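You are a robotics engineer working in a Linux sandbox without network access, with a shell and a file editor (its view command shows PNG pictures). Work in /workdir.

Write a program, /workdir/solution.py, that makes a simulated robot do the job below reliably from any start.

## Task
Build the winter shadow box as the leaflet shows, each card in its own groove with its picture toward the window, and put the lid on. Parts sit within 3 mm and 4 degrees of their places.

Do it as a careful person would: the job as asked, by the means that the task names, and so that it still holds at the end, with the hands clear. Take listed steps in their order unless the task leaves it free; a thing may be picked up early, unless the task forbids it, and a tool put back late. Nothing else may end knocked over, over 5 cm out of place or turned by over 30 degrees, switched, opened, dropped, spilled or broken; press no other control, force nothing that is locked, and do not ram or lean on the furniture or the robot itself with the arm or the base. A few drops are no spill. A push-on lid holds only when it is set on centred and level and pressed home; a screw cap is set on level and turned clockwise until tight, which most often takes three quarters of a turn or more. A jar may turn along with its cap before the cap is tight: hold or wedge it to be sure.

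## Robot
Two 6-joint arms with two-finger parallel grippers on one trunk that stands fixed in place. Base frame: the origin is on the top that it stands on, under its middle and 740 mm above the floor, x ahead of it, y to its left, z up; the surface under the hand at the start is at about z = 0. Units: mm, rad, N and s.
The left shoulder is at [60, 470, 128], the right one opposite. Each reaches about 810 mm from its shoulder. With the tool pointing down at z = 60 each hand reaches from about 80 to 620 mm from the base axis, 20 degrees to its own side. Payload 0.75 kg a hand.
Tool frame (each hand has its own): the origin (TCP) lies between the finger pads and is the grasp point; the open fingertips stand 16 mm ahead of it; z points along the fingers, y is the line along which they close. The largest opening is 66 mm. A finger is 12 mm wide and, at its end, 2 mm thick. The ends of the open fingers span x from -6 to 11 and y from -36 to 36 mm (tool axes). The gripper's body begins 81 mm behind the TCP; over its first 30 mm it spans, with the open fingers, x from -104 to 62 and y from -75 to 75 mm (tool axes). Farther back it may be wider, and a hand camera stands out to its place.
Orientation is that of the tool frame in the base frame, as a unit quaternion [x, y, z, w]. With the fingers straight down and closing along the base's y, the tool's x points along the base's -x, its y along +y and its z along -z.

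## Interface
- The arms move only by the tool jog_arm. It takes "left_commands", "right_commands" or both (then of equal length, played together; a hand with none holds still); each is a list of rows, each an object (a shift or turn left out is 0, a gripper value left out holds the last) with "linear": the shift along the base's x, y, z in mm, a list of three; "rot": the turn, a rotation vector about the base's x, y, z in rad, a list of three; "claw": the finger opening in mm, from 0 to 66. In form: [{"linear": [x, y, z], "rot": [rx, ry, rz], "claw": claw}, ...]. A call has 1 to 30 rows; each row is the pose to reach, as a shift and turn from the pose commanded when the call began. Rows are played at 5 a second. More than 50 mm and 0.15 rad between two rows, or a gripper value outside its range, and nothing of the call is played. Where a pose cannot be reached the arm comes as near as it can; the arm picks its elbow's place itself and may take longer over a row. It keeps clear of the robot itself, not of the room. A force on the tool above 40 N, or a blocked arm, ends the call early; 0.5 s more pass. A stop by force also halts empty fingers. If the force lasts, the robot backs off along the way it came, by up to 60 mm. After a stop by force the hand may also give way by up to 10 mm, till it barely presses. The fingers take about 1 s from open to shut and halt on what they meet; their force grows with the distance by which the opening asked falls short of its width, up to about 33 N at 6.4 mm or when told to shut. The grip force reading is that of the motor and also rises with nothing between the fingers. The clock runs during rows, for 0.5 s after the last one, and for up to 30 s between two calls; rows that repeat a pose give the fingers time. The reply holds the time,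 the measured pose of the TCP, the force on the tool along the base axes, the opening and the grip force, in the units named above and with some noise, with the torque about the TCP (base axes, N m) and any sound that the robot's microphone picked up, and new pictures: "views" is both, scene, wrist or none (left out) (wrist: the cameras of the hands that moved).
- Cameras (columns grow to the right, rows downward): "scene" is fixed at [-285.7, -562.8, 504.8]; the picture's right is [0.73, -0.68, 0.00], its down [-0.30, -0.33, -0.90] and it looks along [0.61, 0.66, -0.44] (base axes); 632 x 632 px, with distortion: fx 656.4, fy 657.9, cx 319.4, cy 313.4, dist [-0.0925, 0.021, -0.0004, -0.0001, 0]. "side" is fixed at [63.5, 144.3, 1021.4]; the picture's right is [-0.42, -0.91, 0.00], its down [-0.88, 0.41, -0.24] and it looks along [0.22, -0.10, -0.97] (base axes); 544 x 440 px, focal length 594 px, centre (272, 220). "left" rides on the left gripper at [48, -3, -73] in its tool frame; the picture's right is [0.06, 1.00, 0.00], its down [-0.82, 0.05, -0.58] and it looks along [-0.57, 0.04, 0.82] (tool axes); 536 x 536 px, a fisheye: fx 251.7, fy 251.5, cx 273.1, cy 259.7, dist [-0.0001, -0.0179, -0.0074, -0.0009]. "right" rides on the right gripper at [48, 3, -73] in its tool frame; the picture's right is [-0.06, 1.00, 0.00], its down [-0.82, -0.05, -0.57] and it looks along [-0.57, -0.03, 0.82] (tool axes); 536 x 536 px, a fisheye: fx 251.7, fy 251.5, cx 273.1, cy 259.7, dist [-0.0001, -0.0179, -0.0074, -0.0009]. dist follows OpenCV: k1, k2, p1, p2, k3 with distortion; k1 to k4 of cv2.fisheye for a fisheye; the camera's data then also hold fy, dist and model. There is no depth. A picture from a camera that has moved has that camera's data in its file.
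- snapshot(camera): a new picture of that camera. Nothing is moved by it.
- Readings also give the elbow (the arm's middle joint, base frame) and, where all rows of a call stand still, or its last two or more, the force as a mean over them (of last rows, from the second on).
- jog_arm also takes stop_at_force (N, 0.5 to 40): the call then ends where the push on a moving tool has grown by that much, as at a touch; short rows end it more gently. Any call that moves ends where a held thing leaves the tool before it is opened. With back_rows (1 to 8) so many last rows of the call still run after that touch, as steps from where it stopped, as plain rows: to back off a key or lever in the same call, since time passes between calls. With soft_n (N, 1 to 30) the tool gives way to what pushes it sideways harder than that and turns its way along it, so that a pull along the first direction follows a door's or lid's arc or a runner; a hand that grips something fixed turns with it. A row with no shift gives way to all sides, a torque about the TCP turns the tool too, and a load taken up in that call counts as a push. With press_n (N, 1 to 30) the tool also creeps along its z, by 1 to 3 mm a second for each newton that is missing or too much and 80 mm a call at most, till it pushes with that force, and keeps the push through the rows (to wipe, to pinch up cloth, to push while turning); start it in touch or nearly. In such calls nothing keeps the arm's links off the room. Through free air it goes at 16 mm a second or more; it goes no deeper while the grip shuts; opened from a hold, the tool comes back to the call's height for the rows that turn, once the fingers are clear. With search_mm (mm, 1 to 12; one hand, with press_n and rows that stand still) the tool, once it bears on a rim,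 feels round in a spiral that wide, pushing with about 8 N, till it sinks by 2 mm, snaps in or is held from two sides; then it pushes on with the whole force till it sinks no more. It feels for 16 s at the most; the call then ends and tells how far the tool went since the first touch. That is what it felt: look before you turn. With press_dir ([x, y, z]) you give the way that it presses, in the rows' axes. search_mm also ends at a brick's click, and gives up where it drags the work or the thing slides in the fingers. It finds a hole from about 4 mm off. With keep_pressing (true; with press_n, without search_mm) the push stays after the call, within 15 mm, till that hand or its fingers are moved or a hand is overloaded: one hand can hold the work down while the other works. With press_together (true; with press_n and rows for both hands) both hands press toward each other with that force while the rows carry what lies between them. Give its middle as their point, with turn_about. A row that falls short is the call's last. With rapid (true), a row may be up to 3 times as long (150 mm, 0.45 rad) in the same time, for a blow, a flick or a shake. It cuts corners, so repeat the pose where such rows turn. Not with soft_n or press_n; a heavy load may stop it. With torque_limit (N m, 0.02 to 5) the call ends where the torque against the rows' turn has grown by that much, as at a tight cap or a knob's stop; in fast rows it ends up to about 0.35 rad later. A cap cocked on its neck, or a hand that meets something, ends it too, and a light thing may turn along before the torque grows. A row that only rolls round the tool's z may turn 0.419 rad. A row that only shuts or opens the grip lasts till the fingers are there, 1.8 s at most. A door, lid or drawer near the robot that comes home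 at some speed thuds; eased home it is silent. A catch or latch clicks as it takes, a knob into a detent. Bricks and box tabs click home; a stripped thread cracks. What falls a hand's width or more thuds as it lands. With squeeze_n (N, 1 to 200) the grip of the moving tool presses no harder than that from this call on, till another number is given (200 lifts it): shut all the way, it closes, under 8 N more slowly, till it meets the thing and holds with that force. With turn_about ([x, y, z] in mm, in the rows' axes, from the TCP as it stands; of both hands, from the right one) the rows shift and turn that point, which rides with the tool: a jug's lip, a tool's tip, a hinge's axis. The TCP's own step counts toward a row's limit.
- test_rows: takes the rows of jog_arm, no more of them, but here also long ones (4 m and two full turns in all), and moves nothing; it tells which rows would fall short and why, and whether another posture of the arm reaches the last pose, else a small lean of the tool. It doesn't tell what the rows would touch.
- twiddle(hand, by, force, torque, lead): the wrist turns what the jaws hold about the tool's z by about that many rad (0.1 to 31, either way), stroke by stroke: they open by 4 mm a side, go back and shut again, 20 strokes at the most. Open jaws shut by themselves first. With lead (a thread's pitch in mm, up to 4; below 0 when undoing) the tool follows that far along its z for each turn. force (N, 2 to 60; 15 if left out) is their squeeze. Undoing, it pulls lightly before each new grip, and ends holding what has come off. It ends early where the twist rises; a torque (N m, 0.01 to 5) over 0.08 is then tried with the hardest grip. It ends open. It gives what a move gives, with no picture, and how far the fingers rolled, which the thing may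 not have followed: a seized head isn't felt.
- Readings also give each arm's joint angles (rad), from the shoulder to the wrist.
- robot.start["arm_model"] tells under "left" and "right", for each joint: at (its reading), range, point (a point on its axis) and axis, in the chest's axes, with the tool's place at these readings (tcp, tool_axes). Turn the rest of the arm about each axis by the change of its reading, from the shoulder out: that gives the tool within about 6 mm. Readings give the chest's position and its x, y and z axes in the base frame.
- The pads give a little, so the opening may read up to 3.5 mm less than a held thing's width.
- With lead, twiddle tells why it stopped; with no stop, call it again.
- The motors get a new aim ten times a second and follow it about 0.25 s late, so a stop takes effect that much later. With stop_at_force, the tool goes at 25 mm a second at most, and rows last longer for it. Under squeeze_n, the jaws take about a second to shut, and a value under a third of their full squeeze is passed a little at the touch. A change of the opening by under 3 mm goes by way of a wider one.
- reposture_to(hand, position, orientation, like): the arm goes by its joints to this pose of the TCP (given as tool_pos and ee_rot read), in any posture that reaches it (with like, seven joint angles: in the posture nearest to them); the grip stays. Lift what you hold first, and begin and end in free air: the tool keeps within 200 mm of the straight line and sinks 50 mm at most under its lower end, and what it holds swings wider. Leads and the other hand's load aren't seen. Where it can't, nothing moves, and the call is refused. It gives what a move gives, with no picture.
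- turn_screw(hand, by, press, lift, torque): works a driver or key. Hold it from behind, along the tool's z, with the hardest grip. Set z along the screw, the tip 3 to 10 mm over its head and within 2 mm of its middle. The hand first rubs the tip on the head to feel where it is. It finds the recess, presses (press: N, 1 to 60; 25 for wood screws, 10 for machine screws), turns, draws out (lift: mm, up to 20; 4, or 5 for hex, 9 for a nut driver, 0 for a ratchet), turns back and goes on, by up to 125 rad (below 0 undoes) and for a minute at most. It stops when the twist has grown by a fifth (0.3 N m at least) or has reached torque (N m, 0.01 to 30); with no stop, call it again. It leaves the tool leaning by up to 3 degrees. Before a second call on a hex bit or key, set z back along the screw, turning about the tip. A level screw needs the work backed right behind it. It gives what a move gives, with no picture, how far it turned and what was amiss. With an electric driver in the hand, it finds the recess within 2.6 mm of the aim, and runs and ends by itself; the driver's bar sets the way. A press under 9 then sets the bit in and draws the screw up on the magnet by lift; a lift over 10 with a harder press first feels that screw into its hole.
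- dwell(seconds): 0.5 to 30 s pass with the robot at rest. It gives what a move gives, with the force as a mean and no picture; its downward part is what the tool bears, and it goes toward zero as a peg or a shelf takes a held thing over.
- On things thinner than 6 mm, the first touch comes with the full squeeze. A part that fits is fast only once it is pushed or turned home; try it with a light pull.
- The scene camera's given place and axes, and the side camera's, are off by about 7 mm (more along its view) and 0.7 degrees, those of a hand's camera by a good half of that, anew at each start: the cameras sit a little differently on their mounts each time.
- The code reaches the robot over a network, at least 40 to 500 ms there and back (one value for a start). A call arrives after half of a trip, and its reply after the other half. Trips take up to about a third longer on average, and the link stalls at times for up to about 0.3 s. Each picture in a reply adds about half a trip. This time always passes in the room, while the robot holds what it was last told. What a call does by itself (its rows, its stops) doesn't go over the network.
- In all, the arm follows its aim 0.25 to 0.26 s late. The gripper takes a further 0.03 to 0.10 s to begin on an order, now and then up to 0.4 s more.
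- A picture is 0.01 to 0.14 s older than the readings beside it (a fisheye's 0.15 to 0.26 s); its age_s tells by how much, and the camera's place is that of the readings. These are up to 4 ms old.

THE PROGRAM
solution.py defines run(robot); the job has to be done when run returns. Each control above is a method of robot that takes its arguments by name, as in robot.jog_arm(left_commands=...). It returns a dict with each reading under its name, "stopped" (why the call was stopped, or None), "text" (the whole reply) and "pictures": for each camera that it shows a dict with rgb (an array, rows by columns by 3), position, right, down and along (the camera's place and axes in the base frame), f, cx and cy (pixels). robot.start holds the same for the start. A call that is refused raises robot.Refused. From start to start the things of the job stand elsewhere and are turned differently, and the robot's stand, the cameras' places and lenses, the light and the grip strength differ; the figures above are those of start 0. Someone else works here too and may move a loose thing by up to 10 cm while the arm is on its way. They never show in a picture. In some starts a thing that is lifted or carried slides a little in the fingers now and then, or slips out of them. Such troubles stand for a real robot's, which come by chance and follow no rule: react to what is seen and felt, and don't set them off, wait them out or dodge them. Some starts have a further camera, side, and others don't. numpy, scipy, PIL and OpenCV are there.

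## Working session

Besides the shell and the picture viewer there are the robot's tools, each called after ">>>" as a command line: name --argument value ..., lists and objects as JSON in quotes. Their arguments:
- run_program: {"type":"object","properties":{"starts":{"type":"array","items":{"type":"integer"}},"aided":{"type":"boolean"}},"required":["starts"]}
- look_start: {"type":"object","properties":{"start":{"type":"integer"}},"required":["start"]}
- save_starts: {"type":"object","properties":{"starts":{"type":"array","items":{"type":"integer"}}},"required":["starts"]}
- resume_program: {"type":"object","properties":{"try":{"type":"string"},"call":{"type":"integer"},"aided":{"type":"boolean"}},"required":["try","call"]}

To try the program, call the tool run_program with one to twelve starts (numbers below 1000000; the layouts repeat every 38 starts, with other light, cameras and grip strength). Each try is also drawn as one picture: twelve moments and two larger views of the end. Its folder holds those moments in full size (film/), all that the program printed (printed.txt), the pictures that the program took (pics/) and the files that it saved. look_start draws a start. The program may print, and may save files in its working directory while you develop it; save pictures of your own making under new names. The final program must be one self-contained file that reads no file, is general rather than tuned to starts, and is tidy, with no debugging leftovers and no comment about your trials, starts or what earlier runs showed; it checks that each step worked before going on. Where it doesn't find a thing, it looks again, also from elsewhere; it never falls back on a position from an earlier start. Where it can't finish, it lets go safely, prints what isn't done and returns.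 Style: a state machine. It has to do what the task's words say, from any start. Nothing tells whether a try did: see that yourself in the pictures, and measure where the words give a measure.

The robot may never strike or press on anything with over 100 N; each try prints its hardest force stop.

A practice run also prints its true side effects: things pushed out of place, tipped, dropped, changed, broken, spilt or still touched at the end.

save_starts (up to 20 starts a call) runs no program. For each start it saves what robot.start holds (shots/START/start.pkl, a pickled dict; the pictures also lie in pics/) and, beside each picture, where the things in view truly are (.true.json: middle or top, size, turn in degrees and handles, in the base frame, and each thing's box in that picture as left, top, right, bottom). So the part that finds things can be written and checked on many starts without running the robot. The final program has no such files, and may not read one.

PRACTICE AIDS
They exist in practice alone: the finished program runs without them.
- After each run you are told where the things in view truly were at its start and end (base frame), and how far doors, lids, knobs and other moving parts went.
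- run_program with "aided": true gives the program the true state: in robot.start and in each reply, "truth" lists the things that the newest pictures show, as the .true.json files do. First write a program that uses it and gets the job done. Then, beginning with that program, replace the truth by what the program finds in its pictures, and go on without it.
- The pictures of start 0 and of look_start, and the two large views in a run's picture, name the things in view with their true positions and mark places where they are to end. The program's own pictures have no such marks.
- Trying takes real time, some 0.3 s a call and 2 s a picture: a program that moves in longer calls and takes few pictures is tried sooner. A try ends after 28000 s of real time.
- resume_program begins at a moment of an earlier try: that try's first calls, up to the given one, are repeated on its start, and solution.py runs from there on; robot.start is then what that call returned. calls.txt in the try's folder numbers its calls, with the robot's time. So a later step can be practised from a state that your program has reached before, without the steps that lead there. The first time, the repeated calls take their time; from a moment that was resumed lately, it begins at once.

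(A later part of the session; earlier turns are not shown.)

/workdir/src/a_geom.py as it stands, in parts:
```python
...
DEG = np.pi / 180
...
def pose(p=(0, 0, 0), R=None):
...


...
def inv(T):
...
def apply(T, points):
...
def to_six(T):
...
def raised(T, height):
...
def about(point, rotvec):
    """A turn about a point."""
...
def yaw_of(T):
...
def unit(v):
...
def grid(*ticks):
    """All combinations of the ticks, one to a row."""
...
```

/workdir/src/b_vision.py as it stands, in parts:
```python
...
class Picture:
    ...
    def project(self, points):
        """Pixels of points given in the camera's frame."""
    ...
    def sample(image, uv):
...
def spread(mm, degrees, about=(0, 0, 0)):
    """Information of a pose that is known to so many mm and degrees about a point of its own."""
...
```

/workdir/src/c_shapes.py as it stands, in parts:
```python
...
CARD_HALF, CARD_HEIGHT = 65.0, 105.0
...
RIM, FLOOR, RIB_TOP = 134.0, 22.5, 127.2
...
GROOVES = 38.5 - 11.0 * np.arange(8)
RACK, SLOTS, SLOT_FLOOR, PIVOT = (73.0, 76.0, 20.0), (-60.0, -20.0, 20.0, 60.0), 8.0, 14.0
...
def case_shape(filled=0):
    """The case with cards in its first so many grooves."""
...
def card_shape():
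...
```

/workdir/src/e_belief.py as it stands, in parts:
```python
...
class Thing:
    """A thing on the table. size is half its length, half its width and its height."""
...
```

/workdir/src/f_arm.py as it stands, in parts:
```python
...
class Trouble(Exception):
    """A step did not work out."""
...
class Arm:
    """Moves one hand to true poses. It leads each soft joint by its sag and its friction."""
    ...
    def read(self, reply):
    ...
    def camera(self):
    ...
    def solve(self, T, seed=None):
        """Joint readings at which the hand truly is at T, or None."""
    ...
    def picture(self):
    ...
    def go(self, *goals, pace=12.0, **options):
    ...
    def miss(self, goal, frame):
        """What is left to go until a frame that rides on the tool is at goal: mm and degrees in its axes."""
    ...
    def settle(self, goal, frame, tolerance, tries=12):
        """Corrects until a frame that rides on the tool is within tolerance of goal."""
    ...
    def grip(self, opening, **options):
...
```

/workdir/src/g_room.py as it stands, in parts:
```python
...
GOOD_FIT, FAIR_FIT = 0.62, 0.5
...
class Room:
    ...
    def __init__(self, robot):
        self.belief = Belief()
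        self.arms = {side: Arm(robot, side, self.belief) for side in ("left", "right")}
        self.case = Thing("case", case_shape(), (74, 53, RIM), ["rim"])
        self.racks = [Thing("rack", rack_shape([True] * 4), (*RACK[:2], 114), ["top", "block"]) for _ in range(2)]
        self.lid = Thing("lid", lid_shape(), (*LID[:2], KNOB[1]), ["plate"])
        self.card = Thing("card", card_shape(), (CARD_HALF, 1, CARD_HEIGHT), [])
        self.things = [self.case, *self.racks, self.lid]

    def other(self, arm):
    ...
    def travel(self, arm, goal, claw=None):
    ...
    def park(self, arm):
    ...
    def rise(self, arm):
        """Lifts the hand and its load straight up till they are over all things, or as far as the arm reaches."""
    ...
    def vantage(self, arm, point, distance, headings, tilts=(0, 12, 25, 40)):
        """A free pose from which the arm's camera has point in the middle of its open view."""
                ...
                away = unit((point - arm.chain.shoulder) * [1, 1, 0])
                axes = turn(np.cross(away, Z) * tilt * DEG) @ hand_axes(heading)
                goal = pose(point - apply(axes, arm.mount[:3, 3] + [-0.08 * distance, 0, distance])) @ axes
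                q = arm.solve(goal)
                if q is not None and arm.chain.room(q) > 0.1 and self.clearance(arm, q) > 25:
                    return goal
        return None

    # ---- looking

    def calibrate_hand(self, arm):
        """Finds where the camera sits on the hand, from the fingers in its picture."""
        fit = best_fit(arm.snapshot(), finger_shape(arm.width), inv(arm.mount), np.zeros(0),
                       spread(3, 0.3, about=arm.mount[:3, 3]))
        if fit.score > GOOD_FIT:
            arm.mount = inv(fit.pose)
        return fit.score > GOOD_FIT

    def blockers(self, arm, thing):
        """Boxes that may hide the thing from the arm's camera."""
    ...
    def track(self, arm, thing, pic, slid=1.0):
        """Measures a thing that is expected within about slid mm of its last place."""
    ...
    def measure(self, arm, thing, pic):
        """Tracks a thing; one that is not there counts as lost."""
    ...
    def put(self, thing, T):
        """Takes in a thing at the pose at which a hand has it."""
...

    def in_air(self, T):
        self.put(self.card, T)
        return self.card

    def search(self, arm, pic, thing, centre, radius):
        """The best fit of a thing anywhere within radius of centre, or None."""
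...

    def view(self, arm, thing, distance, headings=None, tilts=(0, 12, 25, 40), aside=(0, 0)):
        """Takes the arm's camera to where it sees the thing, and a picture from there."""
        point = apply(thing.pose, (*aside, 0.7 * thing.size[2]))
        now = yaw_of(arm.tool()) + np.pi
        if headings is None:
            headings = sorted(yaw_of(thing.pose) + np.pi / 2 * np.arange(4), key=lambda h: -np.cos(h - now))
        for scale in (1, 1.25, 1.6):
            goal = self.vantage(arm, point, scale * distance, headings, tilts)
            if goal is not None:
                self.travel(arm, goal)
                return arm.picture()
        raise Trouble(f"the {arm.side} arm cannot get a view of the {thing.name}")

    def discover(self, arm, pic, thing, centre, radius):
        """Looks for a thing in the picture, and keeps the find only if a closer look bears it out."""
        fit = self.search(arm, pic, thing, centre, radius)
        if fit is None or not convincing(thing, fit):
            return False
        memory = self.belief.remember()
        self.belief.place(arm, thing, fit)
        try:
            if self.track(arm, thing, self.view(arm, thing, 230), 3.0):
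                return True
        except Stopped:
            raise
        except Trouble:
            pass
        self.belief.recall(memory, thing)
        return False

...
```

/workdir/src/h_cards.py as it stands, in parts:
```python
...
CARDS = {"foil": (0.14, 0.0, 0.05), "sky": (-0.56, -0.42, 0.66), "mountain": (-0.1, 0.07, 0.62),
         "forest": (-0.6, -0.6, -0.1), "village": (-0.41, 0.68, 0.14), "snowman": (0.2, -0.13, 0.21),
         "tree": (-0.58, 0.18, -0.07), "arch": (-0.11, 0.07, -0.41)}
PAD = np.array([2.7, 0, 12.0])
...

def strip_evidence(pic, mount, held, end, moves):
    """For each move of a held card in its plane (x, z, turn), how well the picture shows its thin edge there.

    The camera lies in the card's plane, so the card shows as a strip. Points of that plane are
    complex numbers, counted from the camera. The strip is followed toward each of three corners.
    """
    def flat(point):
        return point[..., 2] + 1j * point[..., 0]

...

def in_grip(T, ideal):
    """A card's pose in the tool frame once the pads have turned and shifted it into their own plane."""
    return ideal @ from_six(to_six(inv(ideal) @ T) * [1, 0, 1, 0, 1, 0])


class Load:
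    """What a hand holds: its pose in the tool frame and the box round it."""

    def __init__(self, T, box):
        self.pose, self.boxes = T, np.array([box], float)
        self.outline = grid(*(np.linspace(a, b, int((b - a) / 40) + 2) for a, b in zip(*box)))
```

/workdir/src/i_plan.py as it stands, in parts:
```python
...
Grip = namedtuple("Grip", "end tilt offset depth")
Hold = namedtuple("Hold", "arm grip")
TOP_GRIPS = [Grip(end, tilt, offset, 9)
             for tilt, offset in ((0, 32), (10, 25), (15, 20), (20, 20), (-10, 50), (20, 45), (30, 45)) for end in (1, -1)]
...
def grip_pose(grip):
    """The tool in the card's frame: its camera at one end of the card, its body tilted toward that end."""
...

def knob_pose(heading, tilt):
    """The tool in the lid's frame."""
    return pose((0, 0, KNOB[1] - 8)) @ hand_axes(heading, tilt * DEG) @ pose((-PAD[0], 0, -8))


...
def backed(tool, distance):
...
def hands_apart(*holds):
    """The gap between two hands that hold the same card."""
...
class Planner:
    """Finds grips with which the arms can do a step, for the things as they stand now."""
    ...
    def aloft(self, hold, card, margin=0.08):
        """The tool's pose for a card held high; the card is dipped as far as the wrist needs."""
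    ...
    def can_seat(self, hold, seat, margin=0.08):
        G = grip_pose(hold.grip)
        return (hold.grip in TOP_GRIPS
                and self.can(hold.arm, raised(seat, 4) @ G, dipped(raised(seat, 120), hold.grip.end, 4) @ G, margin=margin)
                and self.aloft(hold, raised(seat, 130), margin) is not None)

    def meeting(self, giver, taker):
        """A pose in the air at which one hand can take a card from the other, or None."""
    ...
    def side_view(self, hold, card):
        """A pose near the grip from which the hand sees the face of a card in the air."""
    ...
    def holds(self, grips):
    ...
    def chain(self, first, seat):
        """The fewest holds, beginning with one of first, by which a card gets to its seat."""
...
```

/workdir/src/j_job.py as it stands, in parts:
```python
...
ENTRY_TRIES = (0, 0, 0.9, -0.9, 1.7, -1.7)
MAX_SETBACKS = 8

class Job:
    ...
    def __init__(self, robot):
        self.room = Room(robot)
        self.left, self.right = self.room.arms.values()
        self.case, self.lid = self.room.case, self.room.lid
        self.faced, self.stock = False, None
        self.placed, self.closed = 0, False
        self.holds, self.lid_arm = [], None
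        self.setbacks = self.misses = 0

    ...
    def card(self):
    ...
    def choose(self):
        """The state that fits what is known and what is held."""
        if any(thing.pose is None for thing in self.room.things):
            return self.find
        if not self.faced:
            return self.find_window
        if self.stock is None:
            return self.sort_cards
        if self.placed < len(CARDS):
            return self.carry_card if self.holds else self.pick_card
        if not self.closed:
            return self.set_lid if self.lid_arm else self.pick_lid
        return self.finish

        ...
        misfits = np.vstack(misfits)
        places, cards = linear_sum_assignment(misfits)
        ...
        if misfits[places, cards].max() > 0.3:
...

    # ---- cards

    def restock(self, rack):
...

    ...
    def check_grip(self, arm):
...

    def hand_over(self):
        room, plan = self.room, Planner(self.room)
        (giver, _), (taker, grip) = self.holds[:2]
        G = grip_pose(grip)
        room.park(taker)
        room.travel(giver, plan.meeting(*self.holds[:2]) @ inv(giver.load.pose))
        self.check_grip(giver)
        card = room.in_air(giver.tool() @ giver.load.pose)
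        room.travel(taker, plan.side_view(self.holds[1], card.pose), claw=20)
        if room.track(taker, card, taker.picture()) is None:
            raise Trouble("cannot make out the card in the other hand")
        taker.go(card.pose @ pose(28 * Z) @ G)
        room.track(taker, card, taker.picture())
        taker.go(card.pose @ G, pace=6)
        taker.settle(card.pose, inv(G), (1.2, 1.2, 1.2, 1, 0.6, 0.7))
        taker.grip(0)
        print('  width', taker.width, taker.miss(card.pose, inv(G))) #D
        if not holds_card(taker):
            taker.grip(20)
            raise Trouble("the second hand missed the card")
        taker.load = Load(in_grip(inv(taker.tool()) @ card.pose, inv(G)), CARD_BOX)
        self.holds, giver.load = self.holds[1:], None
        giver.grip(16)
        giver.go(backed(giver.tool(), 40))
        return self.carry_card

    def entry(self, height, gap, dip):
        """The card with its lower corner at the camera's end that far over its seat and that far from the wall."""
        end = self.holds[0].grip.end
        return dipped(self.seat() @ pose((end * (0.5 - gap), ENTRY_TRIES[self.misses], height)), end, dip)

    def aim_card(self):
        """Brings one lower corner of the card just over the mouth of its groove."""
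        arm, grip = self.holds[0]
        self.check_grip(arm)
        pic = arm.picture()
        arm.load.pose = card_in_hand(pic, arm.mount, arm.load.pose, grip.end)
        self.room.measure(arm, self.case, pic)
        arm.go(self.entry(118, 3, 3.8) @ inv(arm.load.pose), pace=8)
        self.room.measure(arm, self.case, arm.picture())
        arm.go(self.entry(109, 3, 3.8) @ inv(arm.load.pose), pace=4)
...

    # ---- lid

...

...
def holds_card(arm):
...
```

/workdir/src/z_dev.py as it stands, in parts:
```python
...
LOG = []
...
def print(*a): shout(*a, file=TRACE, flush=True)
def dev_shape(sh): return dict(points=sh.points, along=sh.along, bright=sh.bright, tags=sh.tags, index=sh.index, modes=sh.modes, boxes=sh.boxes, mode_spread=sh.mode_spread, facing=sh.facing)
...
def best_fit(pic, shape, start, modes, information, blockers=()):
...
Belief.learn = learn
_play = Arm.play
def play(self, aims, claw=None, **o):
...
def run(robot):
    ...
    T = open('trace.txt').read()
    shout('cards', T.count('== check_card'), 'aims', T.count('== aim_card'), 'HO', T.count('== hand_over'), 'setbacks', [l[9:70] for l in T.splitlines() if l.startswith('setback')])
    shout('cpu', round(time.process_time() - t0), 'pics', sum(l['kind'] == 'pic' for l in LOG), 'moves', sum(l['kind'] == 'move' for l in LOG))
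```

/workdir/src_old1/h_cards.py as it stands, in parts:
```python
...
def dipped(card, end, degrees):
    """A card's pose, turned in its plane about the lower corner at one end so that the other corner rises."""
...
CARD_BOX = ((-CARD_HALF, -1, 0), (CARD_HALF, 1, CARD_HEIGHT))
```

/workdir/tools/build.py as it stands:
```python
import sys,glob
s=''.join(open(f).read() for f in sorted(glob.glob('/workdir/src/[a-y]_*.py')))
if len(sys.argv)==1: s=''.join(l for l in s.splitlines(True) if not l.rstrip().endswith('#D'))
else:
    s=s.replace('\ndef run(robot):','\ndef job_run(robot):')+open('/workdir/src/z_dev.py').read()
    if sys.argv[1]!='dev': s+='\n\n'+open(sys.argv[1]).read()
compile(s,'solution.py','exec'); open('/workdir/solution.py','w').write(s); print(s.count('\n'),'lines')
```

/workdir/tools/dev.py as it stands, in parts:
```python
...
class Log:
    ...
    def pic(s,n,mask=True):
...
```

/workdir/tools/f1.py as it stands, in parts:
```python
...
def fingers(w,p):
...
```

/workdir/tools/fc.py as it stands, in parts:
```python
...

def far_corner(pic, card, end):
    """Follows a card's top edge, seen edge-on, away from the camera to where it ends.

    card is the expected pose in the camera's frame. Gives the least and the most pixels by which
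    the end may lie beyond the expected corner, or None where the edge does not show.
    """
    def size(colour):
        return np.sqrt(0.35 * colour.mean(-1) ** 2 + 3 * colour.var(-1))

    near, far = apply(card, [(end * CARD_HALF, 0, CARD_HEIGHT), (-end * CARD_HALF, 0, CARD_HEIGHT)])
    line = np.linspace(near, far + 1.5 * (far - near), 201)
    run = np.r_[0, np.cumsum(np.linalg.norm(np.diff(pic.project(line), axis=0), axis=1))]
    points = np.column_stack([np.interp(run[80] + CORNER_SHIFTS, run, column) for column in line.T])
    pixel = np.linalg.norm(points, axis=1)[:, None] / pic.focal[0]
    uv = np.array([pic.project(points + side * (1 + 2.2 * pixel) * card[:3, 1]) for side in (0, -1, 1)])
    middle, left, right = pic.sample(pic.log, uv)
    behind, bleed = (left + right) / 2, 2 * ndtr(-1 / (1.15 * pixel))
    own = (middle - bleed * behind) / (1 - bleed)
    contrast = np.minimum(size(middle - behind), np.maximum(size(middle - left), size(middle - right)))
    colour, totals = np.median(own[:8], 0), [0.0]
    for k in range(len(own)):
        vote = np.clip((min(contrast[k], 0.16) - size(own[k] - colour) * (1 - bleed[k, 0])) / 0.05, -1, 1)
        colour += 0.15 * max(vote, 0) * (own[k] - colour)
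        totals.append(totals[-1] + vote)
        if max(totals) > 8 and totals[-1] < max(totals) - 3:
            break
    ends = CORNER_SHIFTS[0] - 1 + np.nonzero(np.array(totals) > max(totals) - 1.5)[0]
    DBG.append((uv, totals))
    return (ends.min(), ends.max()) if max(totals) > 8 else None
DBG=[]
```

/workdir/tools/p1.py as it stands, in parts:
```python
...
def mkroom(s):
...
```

View /workdir/v/a.png

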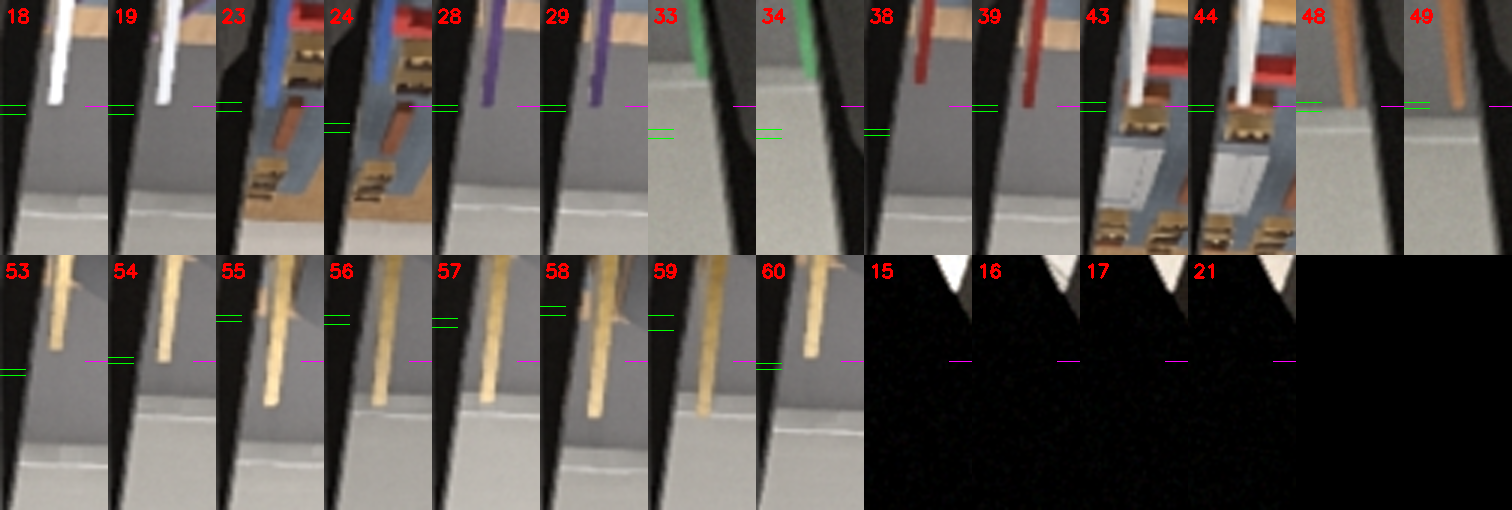

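```bash
cd /workdir && python3 - <<'EOF'
import re
p='src/h_cards.py'; s=open(p).read()
a=s.index('def strip_evidence'); b=s.index('def in_grip')
new='''def far_corner(pic, card, end):
    """Follows a card's top edge, seen edge-on, away from the camera to where it ends.

    card is the expected pose in the camera's frame. Gives the least and the most pixels by which
    the end may lie beyond the expected corner, or None where the edge does not show.
    """
    def size(colour):
        return np.sqrt(0.35 * colour.mean(-1) ** 2 + 3 * colour.var(-1))

    shifts = np.arange(-45, 30)
    near, far = apply(card, [(end * CARD_HALF, 0, CARD_HEIGHT), (-end * CARD_HALF, 0, CARD_HEIGHT)])
    line = np.linspace(near, far + 1.5 * (far - near), 201)
    run = np.r_[0, np.cumsum(np.linalg.norm(np.diff(pic.project(line), axis=0), axis=1))]
    points = np.column_stack([np.interp(run[80] + shifts, run, column) for column in line.T])
    pixel = np.linalg.norm(points, axis=1)[:, None] / pic.focal[0]
    uv = np.array([pic.project(points + side * (1 + 2.2 * pixel) * card[:3, 1]) for side in (0, -1, 1)])
    middle, left, right = pic.sample(pic.log, uv)
    behind, bleed = (left + right) / 2, 2 * ndtr(-1 / (1.15 * pixel))
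    own = (middle - bleed * behind) / (1 - bleed)
    contrast = np.minimum(size(middle - behind), np.maximum(size(middle - left), size(middle - right)))
    colour, totals = np.median(own[:8], 0), [0.0]
    for k in range(len(shifts)):
        vote = np.clip((min(contrast[k], 0.16) - size(own[k] - colour) * (1 - bleed[k, 0])) / 0.05, -1, 1)
        colour += 0.15 * max(vote, 0) * (own[k] - colour)
        totals.append(totals[-1] + vote)
        if max(totals) > 8 and totals[-1] < max(totals) - 3:
            break
    ends = shifts[0] + np.nonzero(np.array(totals) > max(totals) - 1.5)[0]
    return np.array([ends.min(), ends.max()]) if max(totals) > 8 else None


'''
s=s[:a]+new+s[b:]
s=s.replace('''        self.outline = grid(*(np.linspace(a, b, int((b - a) / 40) + 2) for a, b in zip(*box)))
''','''        self.outline = grid(*(np.linspace(a, b, int((b - a) / 40) + 2) for a, b in zip(*box)))
        self.corner, self.fresh = 0.0, False
''')
s=s.replace('''    """What a hand holds: its pose in the tool frame and the box round it."""
''','''    """What a hand holds: its pose in the tool frame and the box round it.

    For a card, corner is where far_corner finds its end while it has not slipped, and fresh
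    tells that the other hand has just measured its pose.
    """
''')
open(p,'w').write(s)

p='src/i_plan.py'; s=open(p).read()
s=s.replace('Grip(end, tilt, offset, 9)','Grip(end, tilt, offset, 14)')
s=s.replace('''def knob_pose(''','''def grip_of(held):
    """The grip in which a card lies at a pose in the tool frame."""
    tool = inv(held)
    end, tip = int(np.sign(tool[0, 0])), apply(tool, (PAD[0], 0, 16))
    return Grip(end, np.arctan2(-end * tool[0, 2], -tool[2, 2]) / DEG, end * tip[0], CARD_HEIGHT - tip[2])


def knob_pose(''')
s=s.replace('''        return (hold.grip in TOP_GRIPS
''','''        return (-16 < hold.grip.tilt < 36 and 4 < hold.grip.depth < 24 and hold.grip.offset < 58
''')
open(p,'w').write(s)

p='src/g_room.py'; s=open(p).read()
s=s.replace('''    # ---- looking
''','''    def face_view(self, arm, card):
        """A free pose from which the arm's camera sees the face of a card in the other hand, or None."""
        middle = apply(card, (0, 0, CARD_HEIGHT / 2))
        heading = np.arctan2(*(middle - arm.chain.shoulder)[1::-1])
        for distance, tilt, aside in grid((160, 220, 290), (60, 45), (-90, 90, -140, 140, 0, -200, 200)):
            goal = self.vantage(arm, middle + aside * card[:3, 1], distance, [heading], [tilt])
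            if goal is not None and abs(unit(apply(goal, arm.mount[:3, 3]) - middle) @ card[:3, 1]) > 0.47:
                return goal
        return None

    # ---- looking
''')
open(p,'w').write(s)
EOF
cat > tools/p5.py <<'EOF'
from p1 import *
for s in map(int,sys.argv[1:]) if sys.argv[1:] else range(38):
    room,th=mkroom(s); out=[]; P=Planner(room)
    for k in (0,7):
        seat=room.case.pose@pose((0,GROOVES[k],FLOOR))
        for arm in room.arms.values():
          for end in (1,-1):
            hs=[h for h in P.holds(TOP_GRIPS) if h.arm is arm and h.grip.end==end and P.can_seat(h,seat)]
            if not hs: continue
            h=hs[0]; T=P.aloft(h,raised(seat,130)); arm.q=arm.solve(T); arm.width=1.2; arm.load=Load(inv(grip_pose(h.grip)),CARD_BOX)
            o=room.other(arm); o.width=66; o.load=None; card=T@arm.load.pose
            g=room.face_view(o,card)
            if g is None: out.append(arm.side[0]+':NONE')
            else:
                c=inv(g@o.mount)@card; m=apply(c,(0,0,52)); off=np.degrees(np.arccos(unit(apply(inv(g),apply(card,(0,0,52)))-o.mount[:3,3])[2]))
                out.append('%s:%d/%d/%d'%(arm.side[0],np.linalg.norm(m),np.degrees(np.arcsin(abs(unit(m)@c[:3,1]))),off))
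    print(s,room.case.pose[:2,3].round(),round(yaw_of(room.case.pose)/DEG),' '.join(dict.fromkeys(out)),flush=True)
EOF
cd tools && python3 p5.py | cut -c1-130
```

```text
0 [263.  97.] 82 l:205/38/43 l:253/29/34 r:207/42/26 l:193/34/28 l:252/50/53 r:217/49/23
1 [293. 112.] 172 l:242/70/14 l:243/71/14 l:243/70/14
2 [254.  87.] -87 l:234/48/37 l:204/41/26 r:204/41/26 l:222/44/40 l:196/36/28 r:193/34/29
3 [399. 145.] 21 l:222/52/21 l:223/52/21 l:218/49/23
4 [219.  98.] -93 l:219/43/40 l:194/34/28 r:206/42/26 l:254/29/34 l:203/43/66 r:194/35/28
5 [215.  97.] 24 l:230/58/19 l:226/55/20 r:244/73/13
6 [393. 146.] -95 l:206/42/25 l:228/46/38 l:200/38/27
7 [411. 141.] 103 l:220/51/22 l:221/51/22 l:225/54/21
8 [211.  98.] 106 l:206/42/26 r:204/43/66 l:213/46/24 l:214/46/24 r:201/37/45
9 [199.  93.] -56 l:228/56/20 r:195/35/46 l:224/53/21 l:223/53/21 r:193/34/29
10 [ 97. 150.] -37 l:234/62/18 l:234/61/18 l:321/66/32 l:321/65/33 r:225/54/21
11 [248. 101.] -144 l:212/45/24 r:244/72/14 l:218/49/23 r:243/71/14
12 [312. 143.] 11 l:234/62/18 l:235/62/17 l:231/59/19 l:232/60/18
13 [163.  87.] -12 l:244/73/13
14 [380. 144.] 130 l:238/66/16 l:240/67/15
15 [174.  96.] -175 l:241/69/15 l:241/68/15 l:242/70/14
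16 [219. 270.] -11 l:244/73/13
17 [191. 138.] -4 l:244/72/13 l:244/72/14
18 [359. 134.] 100 l:213/46/24 l:214/46/24 r:203/40/27 l:219/50/22
19 [159.  95.] 138 l:232/59/19 l:232/60/18 r:214/46/24 l:235/62/17
20 [304. 115.] 12 l:233/61/18 l:234/61/18 l:230/58/19 l:231/59/19 r:240/67/15
21 [164. 121.] -171 l:240/68/15 l:240/67/15 l:241/69/15
22 [272.  93.] -173 l:235/63/17 l:235/62/17 r:240/68/15 l:238/65/16 l:237/65/16
23 [291. 142.] -72 l:221/51/22 l:216/48/23 l:215/48/23 r:201/37/45
24 [ 87. 138.] 173 l:244/73/13
25 [267. 175.] 176 l:242/70/14 l:243/71/14
26 [346. 195.] 19 l:228/57/20 l:229/57/19 l:225/54/21
27 [285.  89.] -74 l:220/51/22 r:194/35/28 l:214/47/24 r:200/37/45
28 [238. 172.] -10 l:244/73/13 l:244/72/13
29 [190. 136.] -155 l:229/57/20 l:228/57/20 r:244/72/13 l:232/60/18 l:232/59/19
30 [242.  79.] -88 l:231/46/38 l:202/39/26 r:203/40/26 l:219/42/41 l:194/34/28 r:192/33/29
31 [308.  98.] -56 l:235/62/17 l:232/59/19 r:176/30/49
32 [332.  91.] -171 l:230/58/19 r:238/65/16 l:234/61/18 l:233/61/18
33 [237.  91.] -82 l:239/49/36 l:208/43/25 r:197/36/28 l:228/45/38 l:200/38/27 r:202/37/44
34 [232.  98.] -59 l:228/56/20 l:224/53/21 l:223/53/21 r:202/37/44
35 [363. 188.] 3 l:237/65/16 l:238/65/16 l:236/63/17
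36 [258.  79.] -179 l:239/67/16 l:239/66/16 r:239/66/16 l:241/68/15 l:240/68/15
37 [267.  96.] -106 l:237/47/57 l:205/38/43 r:224/53/21 l:257/33/49 l:193/35/46 r:217/48/23
```

```bash
cd /workdir && grep -n "def far_corner\|self.corner" src/h_cards.py && grep -n "def grip_of\|offset, 14" src/i_plan.py && grep -n "def face_view" src/g_room.py && grep -n "card_in_hand" src/*.py
```

```text
32:def far_corner(pic, card, end):
78:        self.corner, self.fresh = 0.0, False
7:TOP_GRIPS = [Grip(end, tilt, offset, 14)
19:def grip_of(held):
127:    def face_view(self, arm, card):
src/j_job.py:213:        arm.load.pose = card_in_hand(pic, arm.mount, arm.load.pose, grip.end)
```

```bash
cd /workdir && grep -A14 Traceback runs/015_start2/trace.txt | cut -c1-160 | tail -14; python3 - <<'EOF'
p='/workdir/src/j_job.py'; s=open(p).read()
a=s.index('    def hand_over(self):'); b=s.index('    # ---- lid')
new='''    def hand_over(self):
        room, plan = self.room, Planner(self.room)
        (giver, _), (taker, grip) = self.holds[:2]
        G = grip_pose(grip)
        room.park(taker)
        room.travel(giver, plan.meeting(*self.holds[:2]) @ inv(giver.load.pose))
        self.check_grip(giver)
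        room.travel(taker, plan.side_view(self.holds[1], giver.tool() @ giver.load.pose), claw=20)
        card = room.card_seen(taker, taker.picture(), giver)
        if hands_apart(Hold(giver, grip_of(in_grip(inv(giver.tool()) @ card, giver.load.pose))), self.holds[1]) < 8:
            self.regard(card)
            return self.carry_card
        taker.go(card @ pose((grip.depth + 18) * Z) @ G)
        fit = best_fit(taker.picture(), card_shape(), inv(taker.camera()) @ card, np.zeros(0),
                       spread((1, 2, 1), (0.5, 0.3, 0.8), about=(0, 0, CARD_HEIGHT)))
        print('  second look', round(fit.score, 2), to_six(inv(card) @ taker.camera() @ fit.pose @ pose(105 * Z)) * [1, 1, 1, 57, 57, 57] - [0, 0, 105, 0, 0, 0]) #D
        taker.go(card @ G, pace=6)
        taker.settle(card, inv(G), (1.2, 1.2, 1.2, 1, 0.6, 0.7))
        taker.grip(0)
        print('  width', taker.width, taker.miss(card, inv(G))) #D
        if not holds_card(taker):
            taker.grip(20)
            taker.go(backed(taker.tool(), 40))
            raise Trouble("the second hand missed the card")
        taker.load = Load(in_grip(inv(taker.tool()) @ card, inv(G)), CARD_BOX)
        self.holds, giver.load = self.holds[1:], None
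        giver.grip(16)
        giver.go(backed(giver.tool(), 40))
        return self.carry_card

    def regard(self, card):
        """Takes in the pose at which the held card was seen."""
        arm = self.holds[0].arm
        print('  in hand', to_six(inv(arm.load.pose @ pose(91 * Z)) @ inv(arm.tool()) @ card @ pose(91 * Z)) * [1, 1, 1, 57, 57, 57]) #D
        arm.load = Load(in_grip(inv(arm.tool()) @ card, arm.load.pose), CARD_BOX)
        self.holds = [Hold(arm, grip_of(arm.load.pose))]
        ends = far_corner(arm.picture(), inv(arm.mount) @ arm.load.pose, self.holds[0].grip.end)
        print('  grip', np.array(self.holds[0].grip), 'corner', ends) #D
        arm.load.corner = None if ends is None else ends.mean()

    def slipped(self, pic, pixels):
        """Whether the held card's far corner has left its place in the picture by more than so many pixels."""
        arm, grip = self.holds[0]
        ends, before = far_corner(pic, inv(arm.mount) @ arm.load.pose, grip.end), arm.load.corner
        print('  corner', ends, before) #D
        if ends is None:
            return before is not None
        if before is None:
            before, pixels = 0, pixels + 3
        return not ends[0] - pixels <= before <= ends[1] + pixels

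    def inspect_card(self):
        """The free hand looks at the card's face, to measure how it lies in the fingers."""
        room, holder = self.room, self.holds[0].arm
        arm = room.other(holder)
        room.rise(holder)
        self.check_grip(holder)
        goal = room.face_view(arm, holder.tool() @ holder.load.pose)
        if goal is None:
            raise Trouble("cannot get a view of the card in the other hand")
        room.travel(arm, goal, claw=66)
        pic = arm.picture()
        room.track(arm, self.case, pic)
        self.regard(room.card_seen(arm, pic, holder))
        room.rise(holder)
        return self.carry_card

    def entry(self, height, gap, dip):
        """The card with its lower corner at the camera's end that far over its seat and that far from the wall."""
        end = self.holds[0].grip.end
        return dipped(self.seat() @ pose((end * (0.5 - gap), ENTRY_TRIES[self.misses], height)), end, dip)

    def aim_card(self):
        """Brings one lower corner of the card just over the mouth of its groove."""
        arm = self.holds[0].arm
        for look in range(5):
            self.check_grip(arm)
            pic = arm.picture()
            self.room.measure(arm, self.case, pic)
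            if self.slipped(pic, 1):
                return self.inspect_card
            held, aim = arm.load.pose, self.entry(108, 2.5, 4.3)
            if look == 0:
                arm.go(self.entry(118, 4, 4.5) @ inv(held), pace=8)
                continue
            print('  aim', arm.miss(aim, held)) #D
            if (np.abs(arm.miss(aim, held)) < 1.7 * AIM).all():
                break
            if look == 1:
                arm.go(self.entry(109, 4, 4.5) @ inv(held), pace=4)
            arm.settle(aim, held, AIM)
        return self.enter_card

    def descend(self, *places):
        """Lowers the card through the places; tells how far the hand stays above the last."""
        arm = self.holds[0].arm
        cards = [self.entry(*place) for place in places]
        arm.go(*(card @ inv(arm.load.pose) for card in cards), pace=4.5, learn=False)
        print('  lowered', places[-1][0], arm.miss(cards[-1], arm.load.pose), arm.force) #D
        return -arm.miss(cards[-1], arm.load.pose)[2]

    def enter_card(self):
        """Sets that corner against the wall and into the groove, and levels the card into the groove opposite."""
        lag = self.descend((105, -1.5, 4.2), (100, -1.5, 3), (92, 0.2, 1.2))
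        if lag > 6 or self.slipped(self.holds[0].arm.picture(), 5):
            return self.back_out
        return self.lower_card

    def back_out(self):
        self.room.rise(self.holds[0].arm)
        self.misses = (self.misses + 1) % len(ENTRY_TRIES)
        if self.misses == 0:
            raise Trouble(f"the {self.card} card does not go into its groove")
        return self.inspect_card

    def lower_card(self):
        """Runs the card down its grooves as far as the fingers have room, and lets it slide home."""
        arm, grip = self.holds[0]
        by_wall = self.placed in (0, len(CARDS) - 1)
        release = grip.depth + 5 + 0.15 * abs(grip.tilt) if by_wall else max(5, grip.depth - 7)
        for place in ((70, 0.4, 0.8), (45, 0.5, 0.3), (release, 0.5, 0)):
            if self.descend(place) > 9:
                return self.back_out
        arm.grip(4)
        arm.load, self.holds, self.setter = None, [], self.holds[0]
        arm.go(raised(arm.tool(), 48 - release), pace=6)
        return self.check_card

    def check_card(self):
        arm, grip = self.setter
        self.case.shape = case_shape(self.placed + 1)
        arm.grip(18)
        pic = arm.picture()
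        self.room.measure(arm, self.case, pic)
        print('  seated', far_corner(pic, inv(arm.camera()) @ self.seat(), grip.end)) #D
        self.placed, self.setbacks = self.placed + 1, 0
        if self.placed == len(CARDS):
            for rack in self.room.racks:
                rack.size = RACK
        return self.choose

'''
s=s[:a]+new+s[b:]
s=s.replace('MAX_SETBACKS = 8','AIM = np.array([0.9, 0.35, 1.3, 0.8, 0.5, 0.22])\nMAX_SETBACKS = 8')
s=s.replace('''        if self.stock is None:
            return self.sort_cards
''','''        if self.stock is None:
            return self.sort_cards
        if not self.linked:
            return self.link_arms
''')
s=s.replace('self.faced, self.stock = False, None','self.faced, self.stock, self.linked = False, None, False')
s=s.replace('''    # ---- cards
''','''    def link_arms(self):
        """Shows the right hand's camera what the left one has measured, so that the two arms agree."""
        room, arm = self.room, self.right
        room.park(self.left)
        for thing in (min(room.racks, key=lambda rack: rack.pose[1, 3]), self.case):
            goal = room.view_pose(arm, thing, 230)
            if goal is not None:
                room.travel(arm, goal)
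                room.measure(arm, thing, arm.picture())
        self.linked = True
        return self.choose

    # ---- cards
''')
open(p,'w').write(s)

p='/workdir/src/g_room.py'; s=open(p).read()
a=s.index('    def view(self'); b=s.index('    def discover')
s=s[:a]+'''    def view_pose(self, arm, thing, distance, headings=None, aside=(0, 0)):
        """A pose from which the arm's camera sees the thing, or None."""
        point = apply(thing.pose, (*aside, 0.7 * thing.size[2]))
        now = yaw_of(arm.tool()) + np.pi
        if headings is None:
            headings = sorted(yaw_of(thing.pose) + np.pi / 2 * np.arange(4), key=lambda h: -np.cos(h - now))
        goals = (self.vantage(arm, point, scale * distance, headings) for scale in (1, 1.25, 1.6))
        return next((goal for goal in goals if goal is not None), None)

    def view(self, arm, thing, distance, headings=None, aside=(0, 0)):
        """Takes the arm's camera to where it sees the thing, and a picture from there."""
        goal = self.view_pose(arm, thing, distance, headings, aside)
        if goal is None:
            raise Trouble(f"the {arm.side} arm cannot get a view of the {thing.name}")
        self.travel(arm, goal)
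        return arm.picture()

    def card_seen(self, arm, pic, holder):
        """The pose of the card in the holder's fingers, from the other arm's picture of its face."""
        hand, held, shape = inv(arm.camera()) @ holder.tool(), holder.load.pose, card_shape()
        information = spread(4, (1.2, 3.5, 1.2), about=apply(inv(held), PAD))
        fits = []
        for pivot in (0, 7, -7, 14, -14, 21, -21, 28):
            fits.append(best_fit(pic, shape, hand @ about(PAD, pivot * DEG * Y) @ held, np.zeros(0), information,
                                 self.blockers(arm, None)))
        fit = max(fits, key=lambda fit: fit.score)
        print('  card fits', np.array([f.score for f in fits])); dev_fit('card', fit, shape) #D
        if fit.score < FAIR_FIT:
            raise Trouble("cannot make out the card in the other hand")
        return arm.camera() @ fit.pose

'''+s[b:]
s=s.replace('''    def in_air(self, T):
        self.put(self.card, T)
        return self.card

''','')
s=s.replace('''        self.card = Thing("card", card_shape(), (CARD_HALF, 1, CARD_HEIGHT), [])
''','')
open(p,'w').write(s)

p='/workdir/src/h_cards.py'; s=open(p).read()
s=s.replace("self.corner, self.fresh = 0.0, False","self.corner = 0.0")
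s=s.replace('''    For a card, corner is where far_corner finds its end while it has not slipped, and fresh
    tells that the other hand has just measured its pose.
''','''    For a card, corner is where far_corner finds its end as long as it does not slip.
''')
open(p,'w').write(s)

p='/workdir/src/z_dev.py'; s=open(p).read()
s=s.replace('_play = Arm.play','''def dev_fit(name, fit, shape):
    LOG.append(dict(kind='fit', n=len([l for l in LOG if l['kind'] == 'pic']) - 1, name=name, fit=tuple(fit), expected=None, shape=dev_shape(shape), pose=None))
_play = Arm.play''')
s=s.replace("'aims', T.count('== aim_card'),","'insp', T.count('== inspect_card'), 'back', T.count('== back_out'),")
open(p,'w').write(s)
EOF
python3 tools/build.py dev
```

```text
  File "solution.py", line 1752, in run
    try: (experiment if 'experiment' in globals() else job_run)(robot)
         ~~~~~~~~~~~~~~~~~~~~~~~~~~~~~~~~~~~~~~~~~~~~~~~~~~~~~~^^^^^^^
  File "solution.py", line 1708, in job_run
    Job(robot).run()
    ~~~~~~~~~~~~~~^^
  File "solution.py", line 1369, in run
    state = state()
  File "solution.py", line 1555, in aim_card
    arm.load.pose = card_in_hand(pic, arm.mount, arm.load.pose, grip.end)
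                    ~~~~~~~~~~~~^^^^^^^^^^^^^^^^^^^^^^^^^^^^^^^^^^^^^^^^^
  File "solution.py", line 1196, in card_in_hand
    unmoved = best(grid([-0.6, 0, 0.6], [-1, 0, 1], np.array([-0.4, 0, 0.4]) * DEG))[1]
              ~~~~^^^^^^^^^^^^^^^^^^^^^^^^^^^^^^^^^^^^^^^^^^^^^^^^^^^^^^^^^^^^^^^^^^
1842 lines
```

>>> run_program --starts '[2,0]' --aided true

```text
start 2: the program ran to its end; ended at 792 s after 443 calls; force stops 0; side effects: none; picture: runs/016_start2/film.png
truly, at the start (base frame, mm): shadow box case middle [254.0, 87.0, 67.0], turned -87.0 degrees; foil card middle [375.0, 285.0, 61.0], turned -120.0 degrees; sky card middle [263.0, -87.0, 61.0], turned -90.0 degrees; mountain card middle [271.0, 346.0, 61.0], turned -120.0 degrees; forest card middle [343.0, -87.0, 61.0], turned -90.0 degrees; village card middle [340.0, 306.0, 61.0], turned -120.0 degrees; snowman card middle [224.0, -87.0, 61.0], turned -90.0 degrees; tree card middle [304.0, -87.0, 61.0], turned -90.0 degrees; arch card middle [306.0, 326.0, 61.0], turned -120.0 degrees; shadow box lid middle [350.0, -259.0, 17.0], turned -8.0 degrees; slotted rack middle [282.0, -87.0, 10.0], turned -90.0 degrees; slotted rack middle [325.0, 315.0, 10.0], turned -120.0 degrees; leaflet middle [555.0, 26.0, 131.0], turned -93.0 degrees; lock bar middle [337.0, -374.0, 10.0], turned -90.0 degrees; letter u block middle [222.0, -381.0, 12.0], turned -93.0 degrees; letter e block middle [376.0, -442.0, 12.0], turned -87.0 degrees
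truly, at the end (base frame, mm): shadow box case middle [244.0, 77.0, 67.0], turned -80.0 degrees; foil card middle [282.0, 83.0, 75.0], turned -80.0 degrees; sky card middle [271.0, 81.0, 75.0], turned -80.0 degrees; mountain card middle [260.0, 79.0, 75.0], turned -80.0 degrees; forest card middle [250.0, 77.0, 75.0], turned -80.0 degrees; village card middle [238.0, 75.0, 75.0], turned -80.0 degrees; snowman card middle [228.0, 73.0, 75.0], turned -80.0 degrees; tree card middle [217.0, 72.0, 75.0], turned -80.0 degrees; arch card middle [206.0, 69.0, 75.0], turned -80.0 degrees; shadow box lid middle [244.0, 77.0, 145.0], turned 100.0 degrees; letter i block middle [220.0, -504.0, 12.0], turned -90.0 degrees; letter e block middle [301.0, -500.0, 12.0], turned -92.0 degrees; letter r block middle [222.0, -443.0, 12.0], turned -97.0 degrees; spacing block middle [297.0, -443.0, 9.0], turned -95.0 degrees; letter h block middle [377.0, -501.0, 12.0], turned -91.0 degrees; letter u block middle [222.0, -381.0, 12.0], turned -93.0 degrees
cards 8 insp 7 back 2 HO 0 setbacks []
cpu 24 pics 117 moves 323

start 0: the program ran to its end; ended at 780 s after 347 calls; force stops 0; side effects: none; picture: runs/016_start0/film.png
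truly, at the start (base frame, mm): shadow box case middle [263.0, 97.0, 67.0], turned 82.0 degrees; foil card middle [344.0, 322.0, 61.0], turned -82.0 degrees; sky card middle [284.0, -89.0, 61.0], turned -90.0 degrees; mountain card middle [225.0, 306.0, 61.0], turned -82.0 degrees; forest card middle [364.0, -89.0, 61.0], turned -90.0 degrees; village card middle [305.0, 317.0, 61.0], turned -82.0 degrees; snowman card middle [244.0, -90.0, 61.0], turned -90.0 degrees; tree card middle [324.0, -89.0, 61.0], turned -90.0 degrees; arch card middle [265.0, 311.0, 61.0], turned -82.0 degrees; shadow box lid middle [179.0, -256.0, 17.0], turned 16.0 degrees; slotted rack middle [286.0, 314.0, 10.0], turned -82.0 degrees; slotted rack middle [303.0, -89.0, 10.0], turned -90.0 degrees; leaflet middle [558.0, 18.0, 131.0], turned -92.0 degrees; lock bar middle [337.0, -374.0, 10.0], turned -90.0 degrees; letter u block middle [222.0, -381.0, 12.0], turned -93.0 degrees
truly, at the end (base frame, mm): shadow box case middle [262.0, 97.0, 67.0], turned 82.0 degrees; foil card middle [224.0, 102.0, 75.0], turned 82.0 degrees; sky card middle [235.0, 100.0, 75.0], turned 82.0 degrees; mountain card middle [246.0, 99.0, 75.0], turned 82.0 degrees; forest card middle [257.0, 98.0, 75.0], turned 82.0 degrees; village card middle [268.0, 96.0, 75.0], turned 82.0 degrees; snowman card middle [279.0, 95.0, 75.0], turned 82.0 degrees; tree card middle [290.0, 94.0, 75.0], turned 82.0 degrees; arch card middle [300.0, 92.0, 75.0], turned 82.0 degrees; shadow box lid middle [263.0, 98.0, 145.0], turned -98.0 degrees; letter i block middle [220.0, -504.0, 12.0], turned -90.0 degrees; letter e block middle [301.0, -500.0, 12.0], turned -92.0 degrees; letter r block middle [222.0, -443.0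, 12.0], turned -97.0 degrees; spacing block middle [297.0, -443.0, 9.0], turned -95.0 degrees; letter u block middle [222.0, -381.0, 12.0], turned -93.0 degrees; letter h block middle [377.0, -501.0, 12.0], turned -91.0 degrees
cards 8 insp 2 back 0 HO 4 setbacks []
cpu 22 pics 99 moves 245
```

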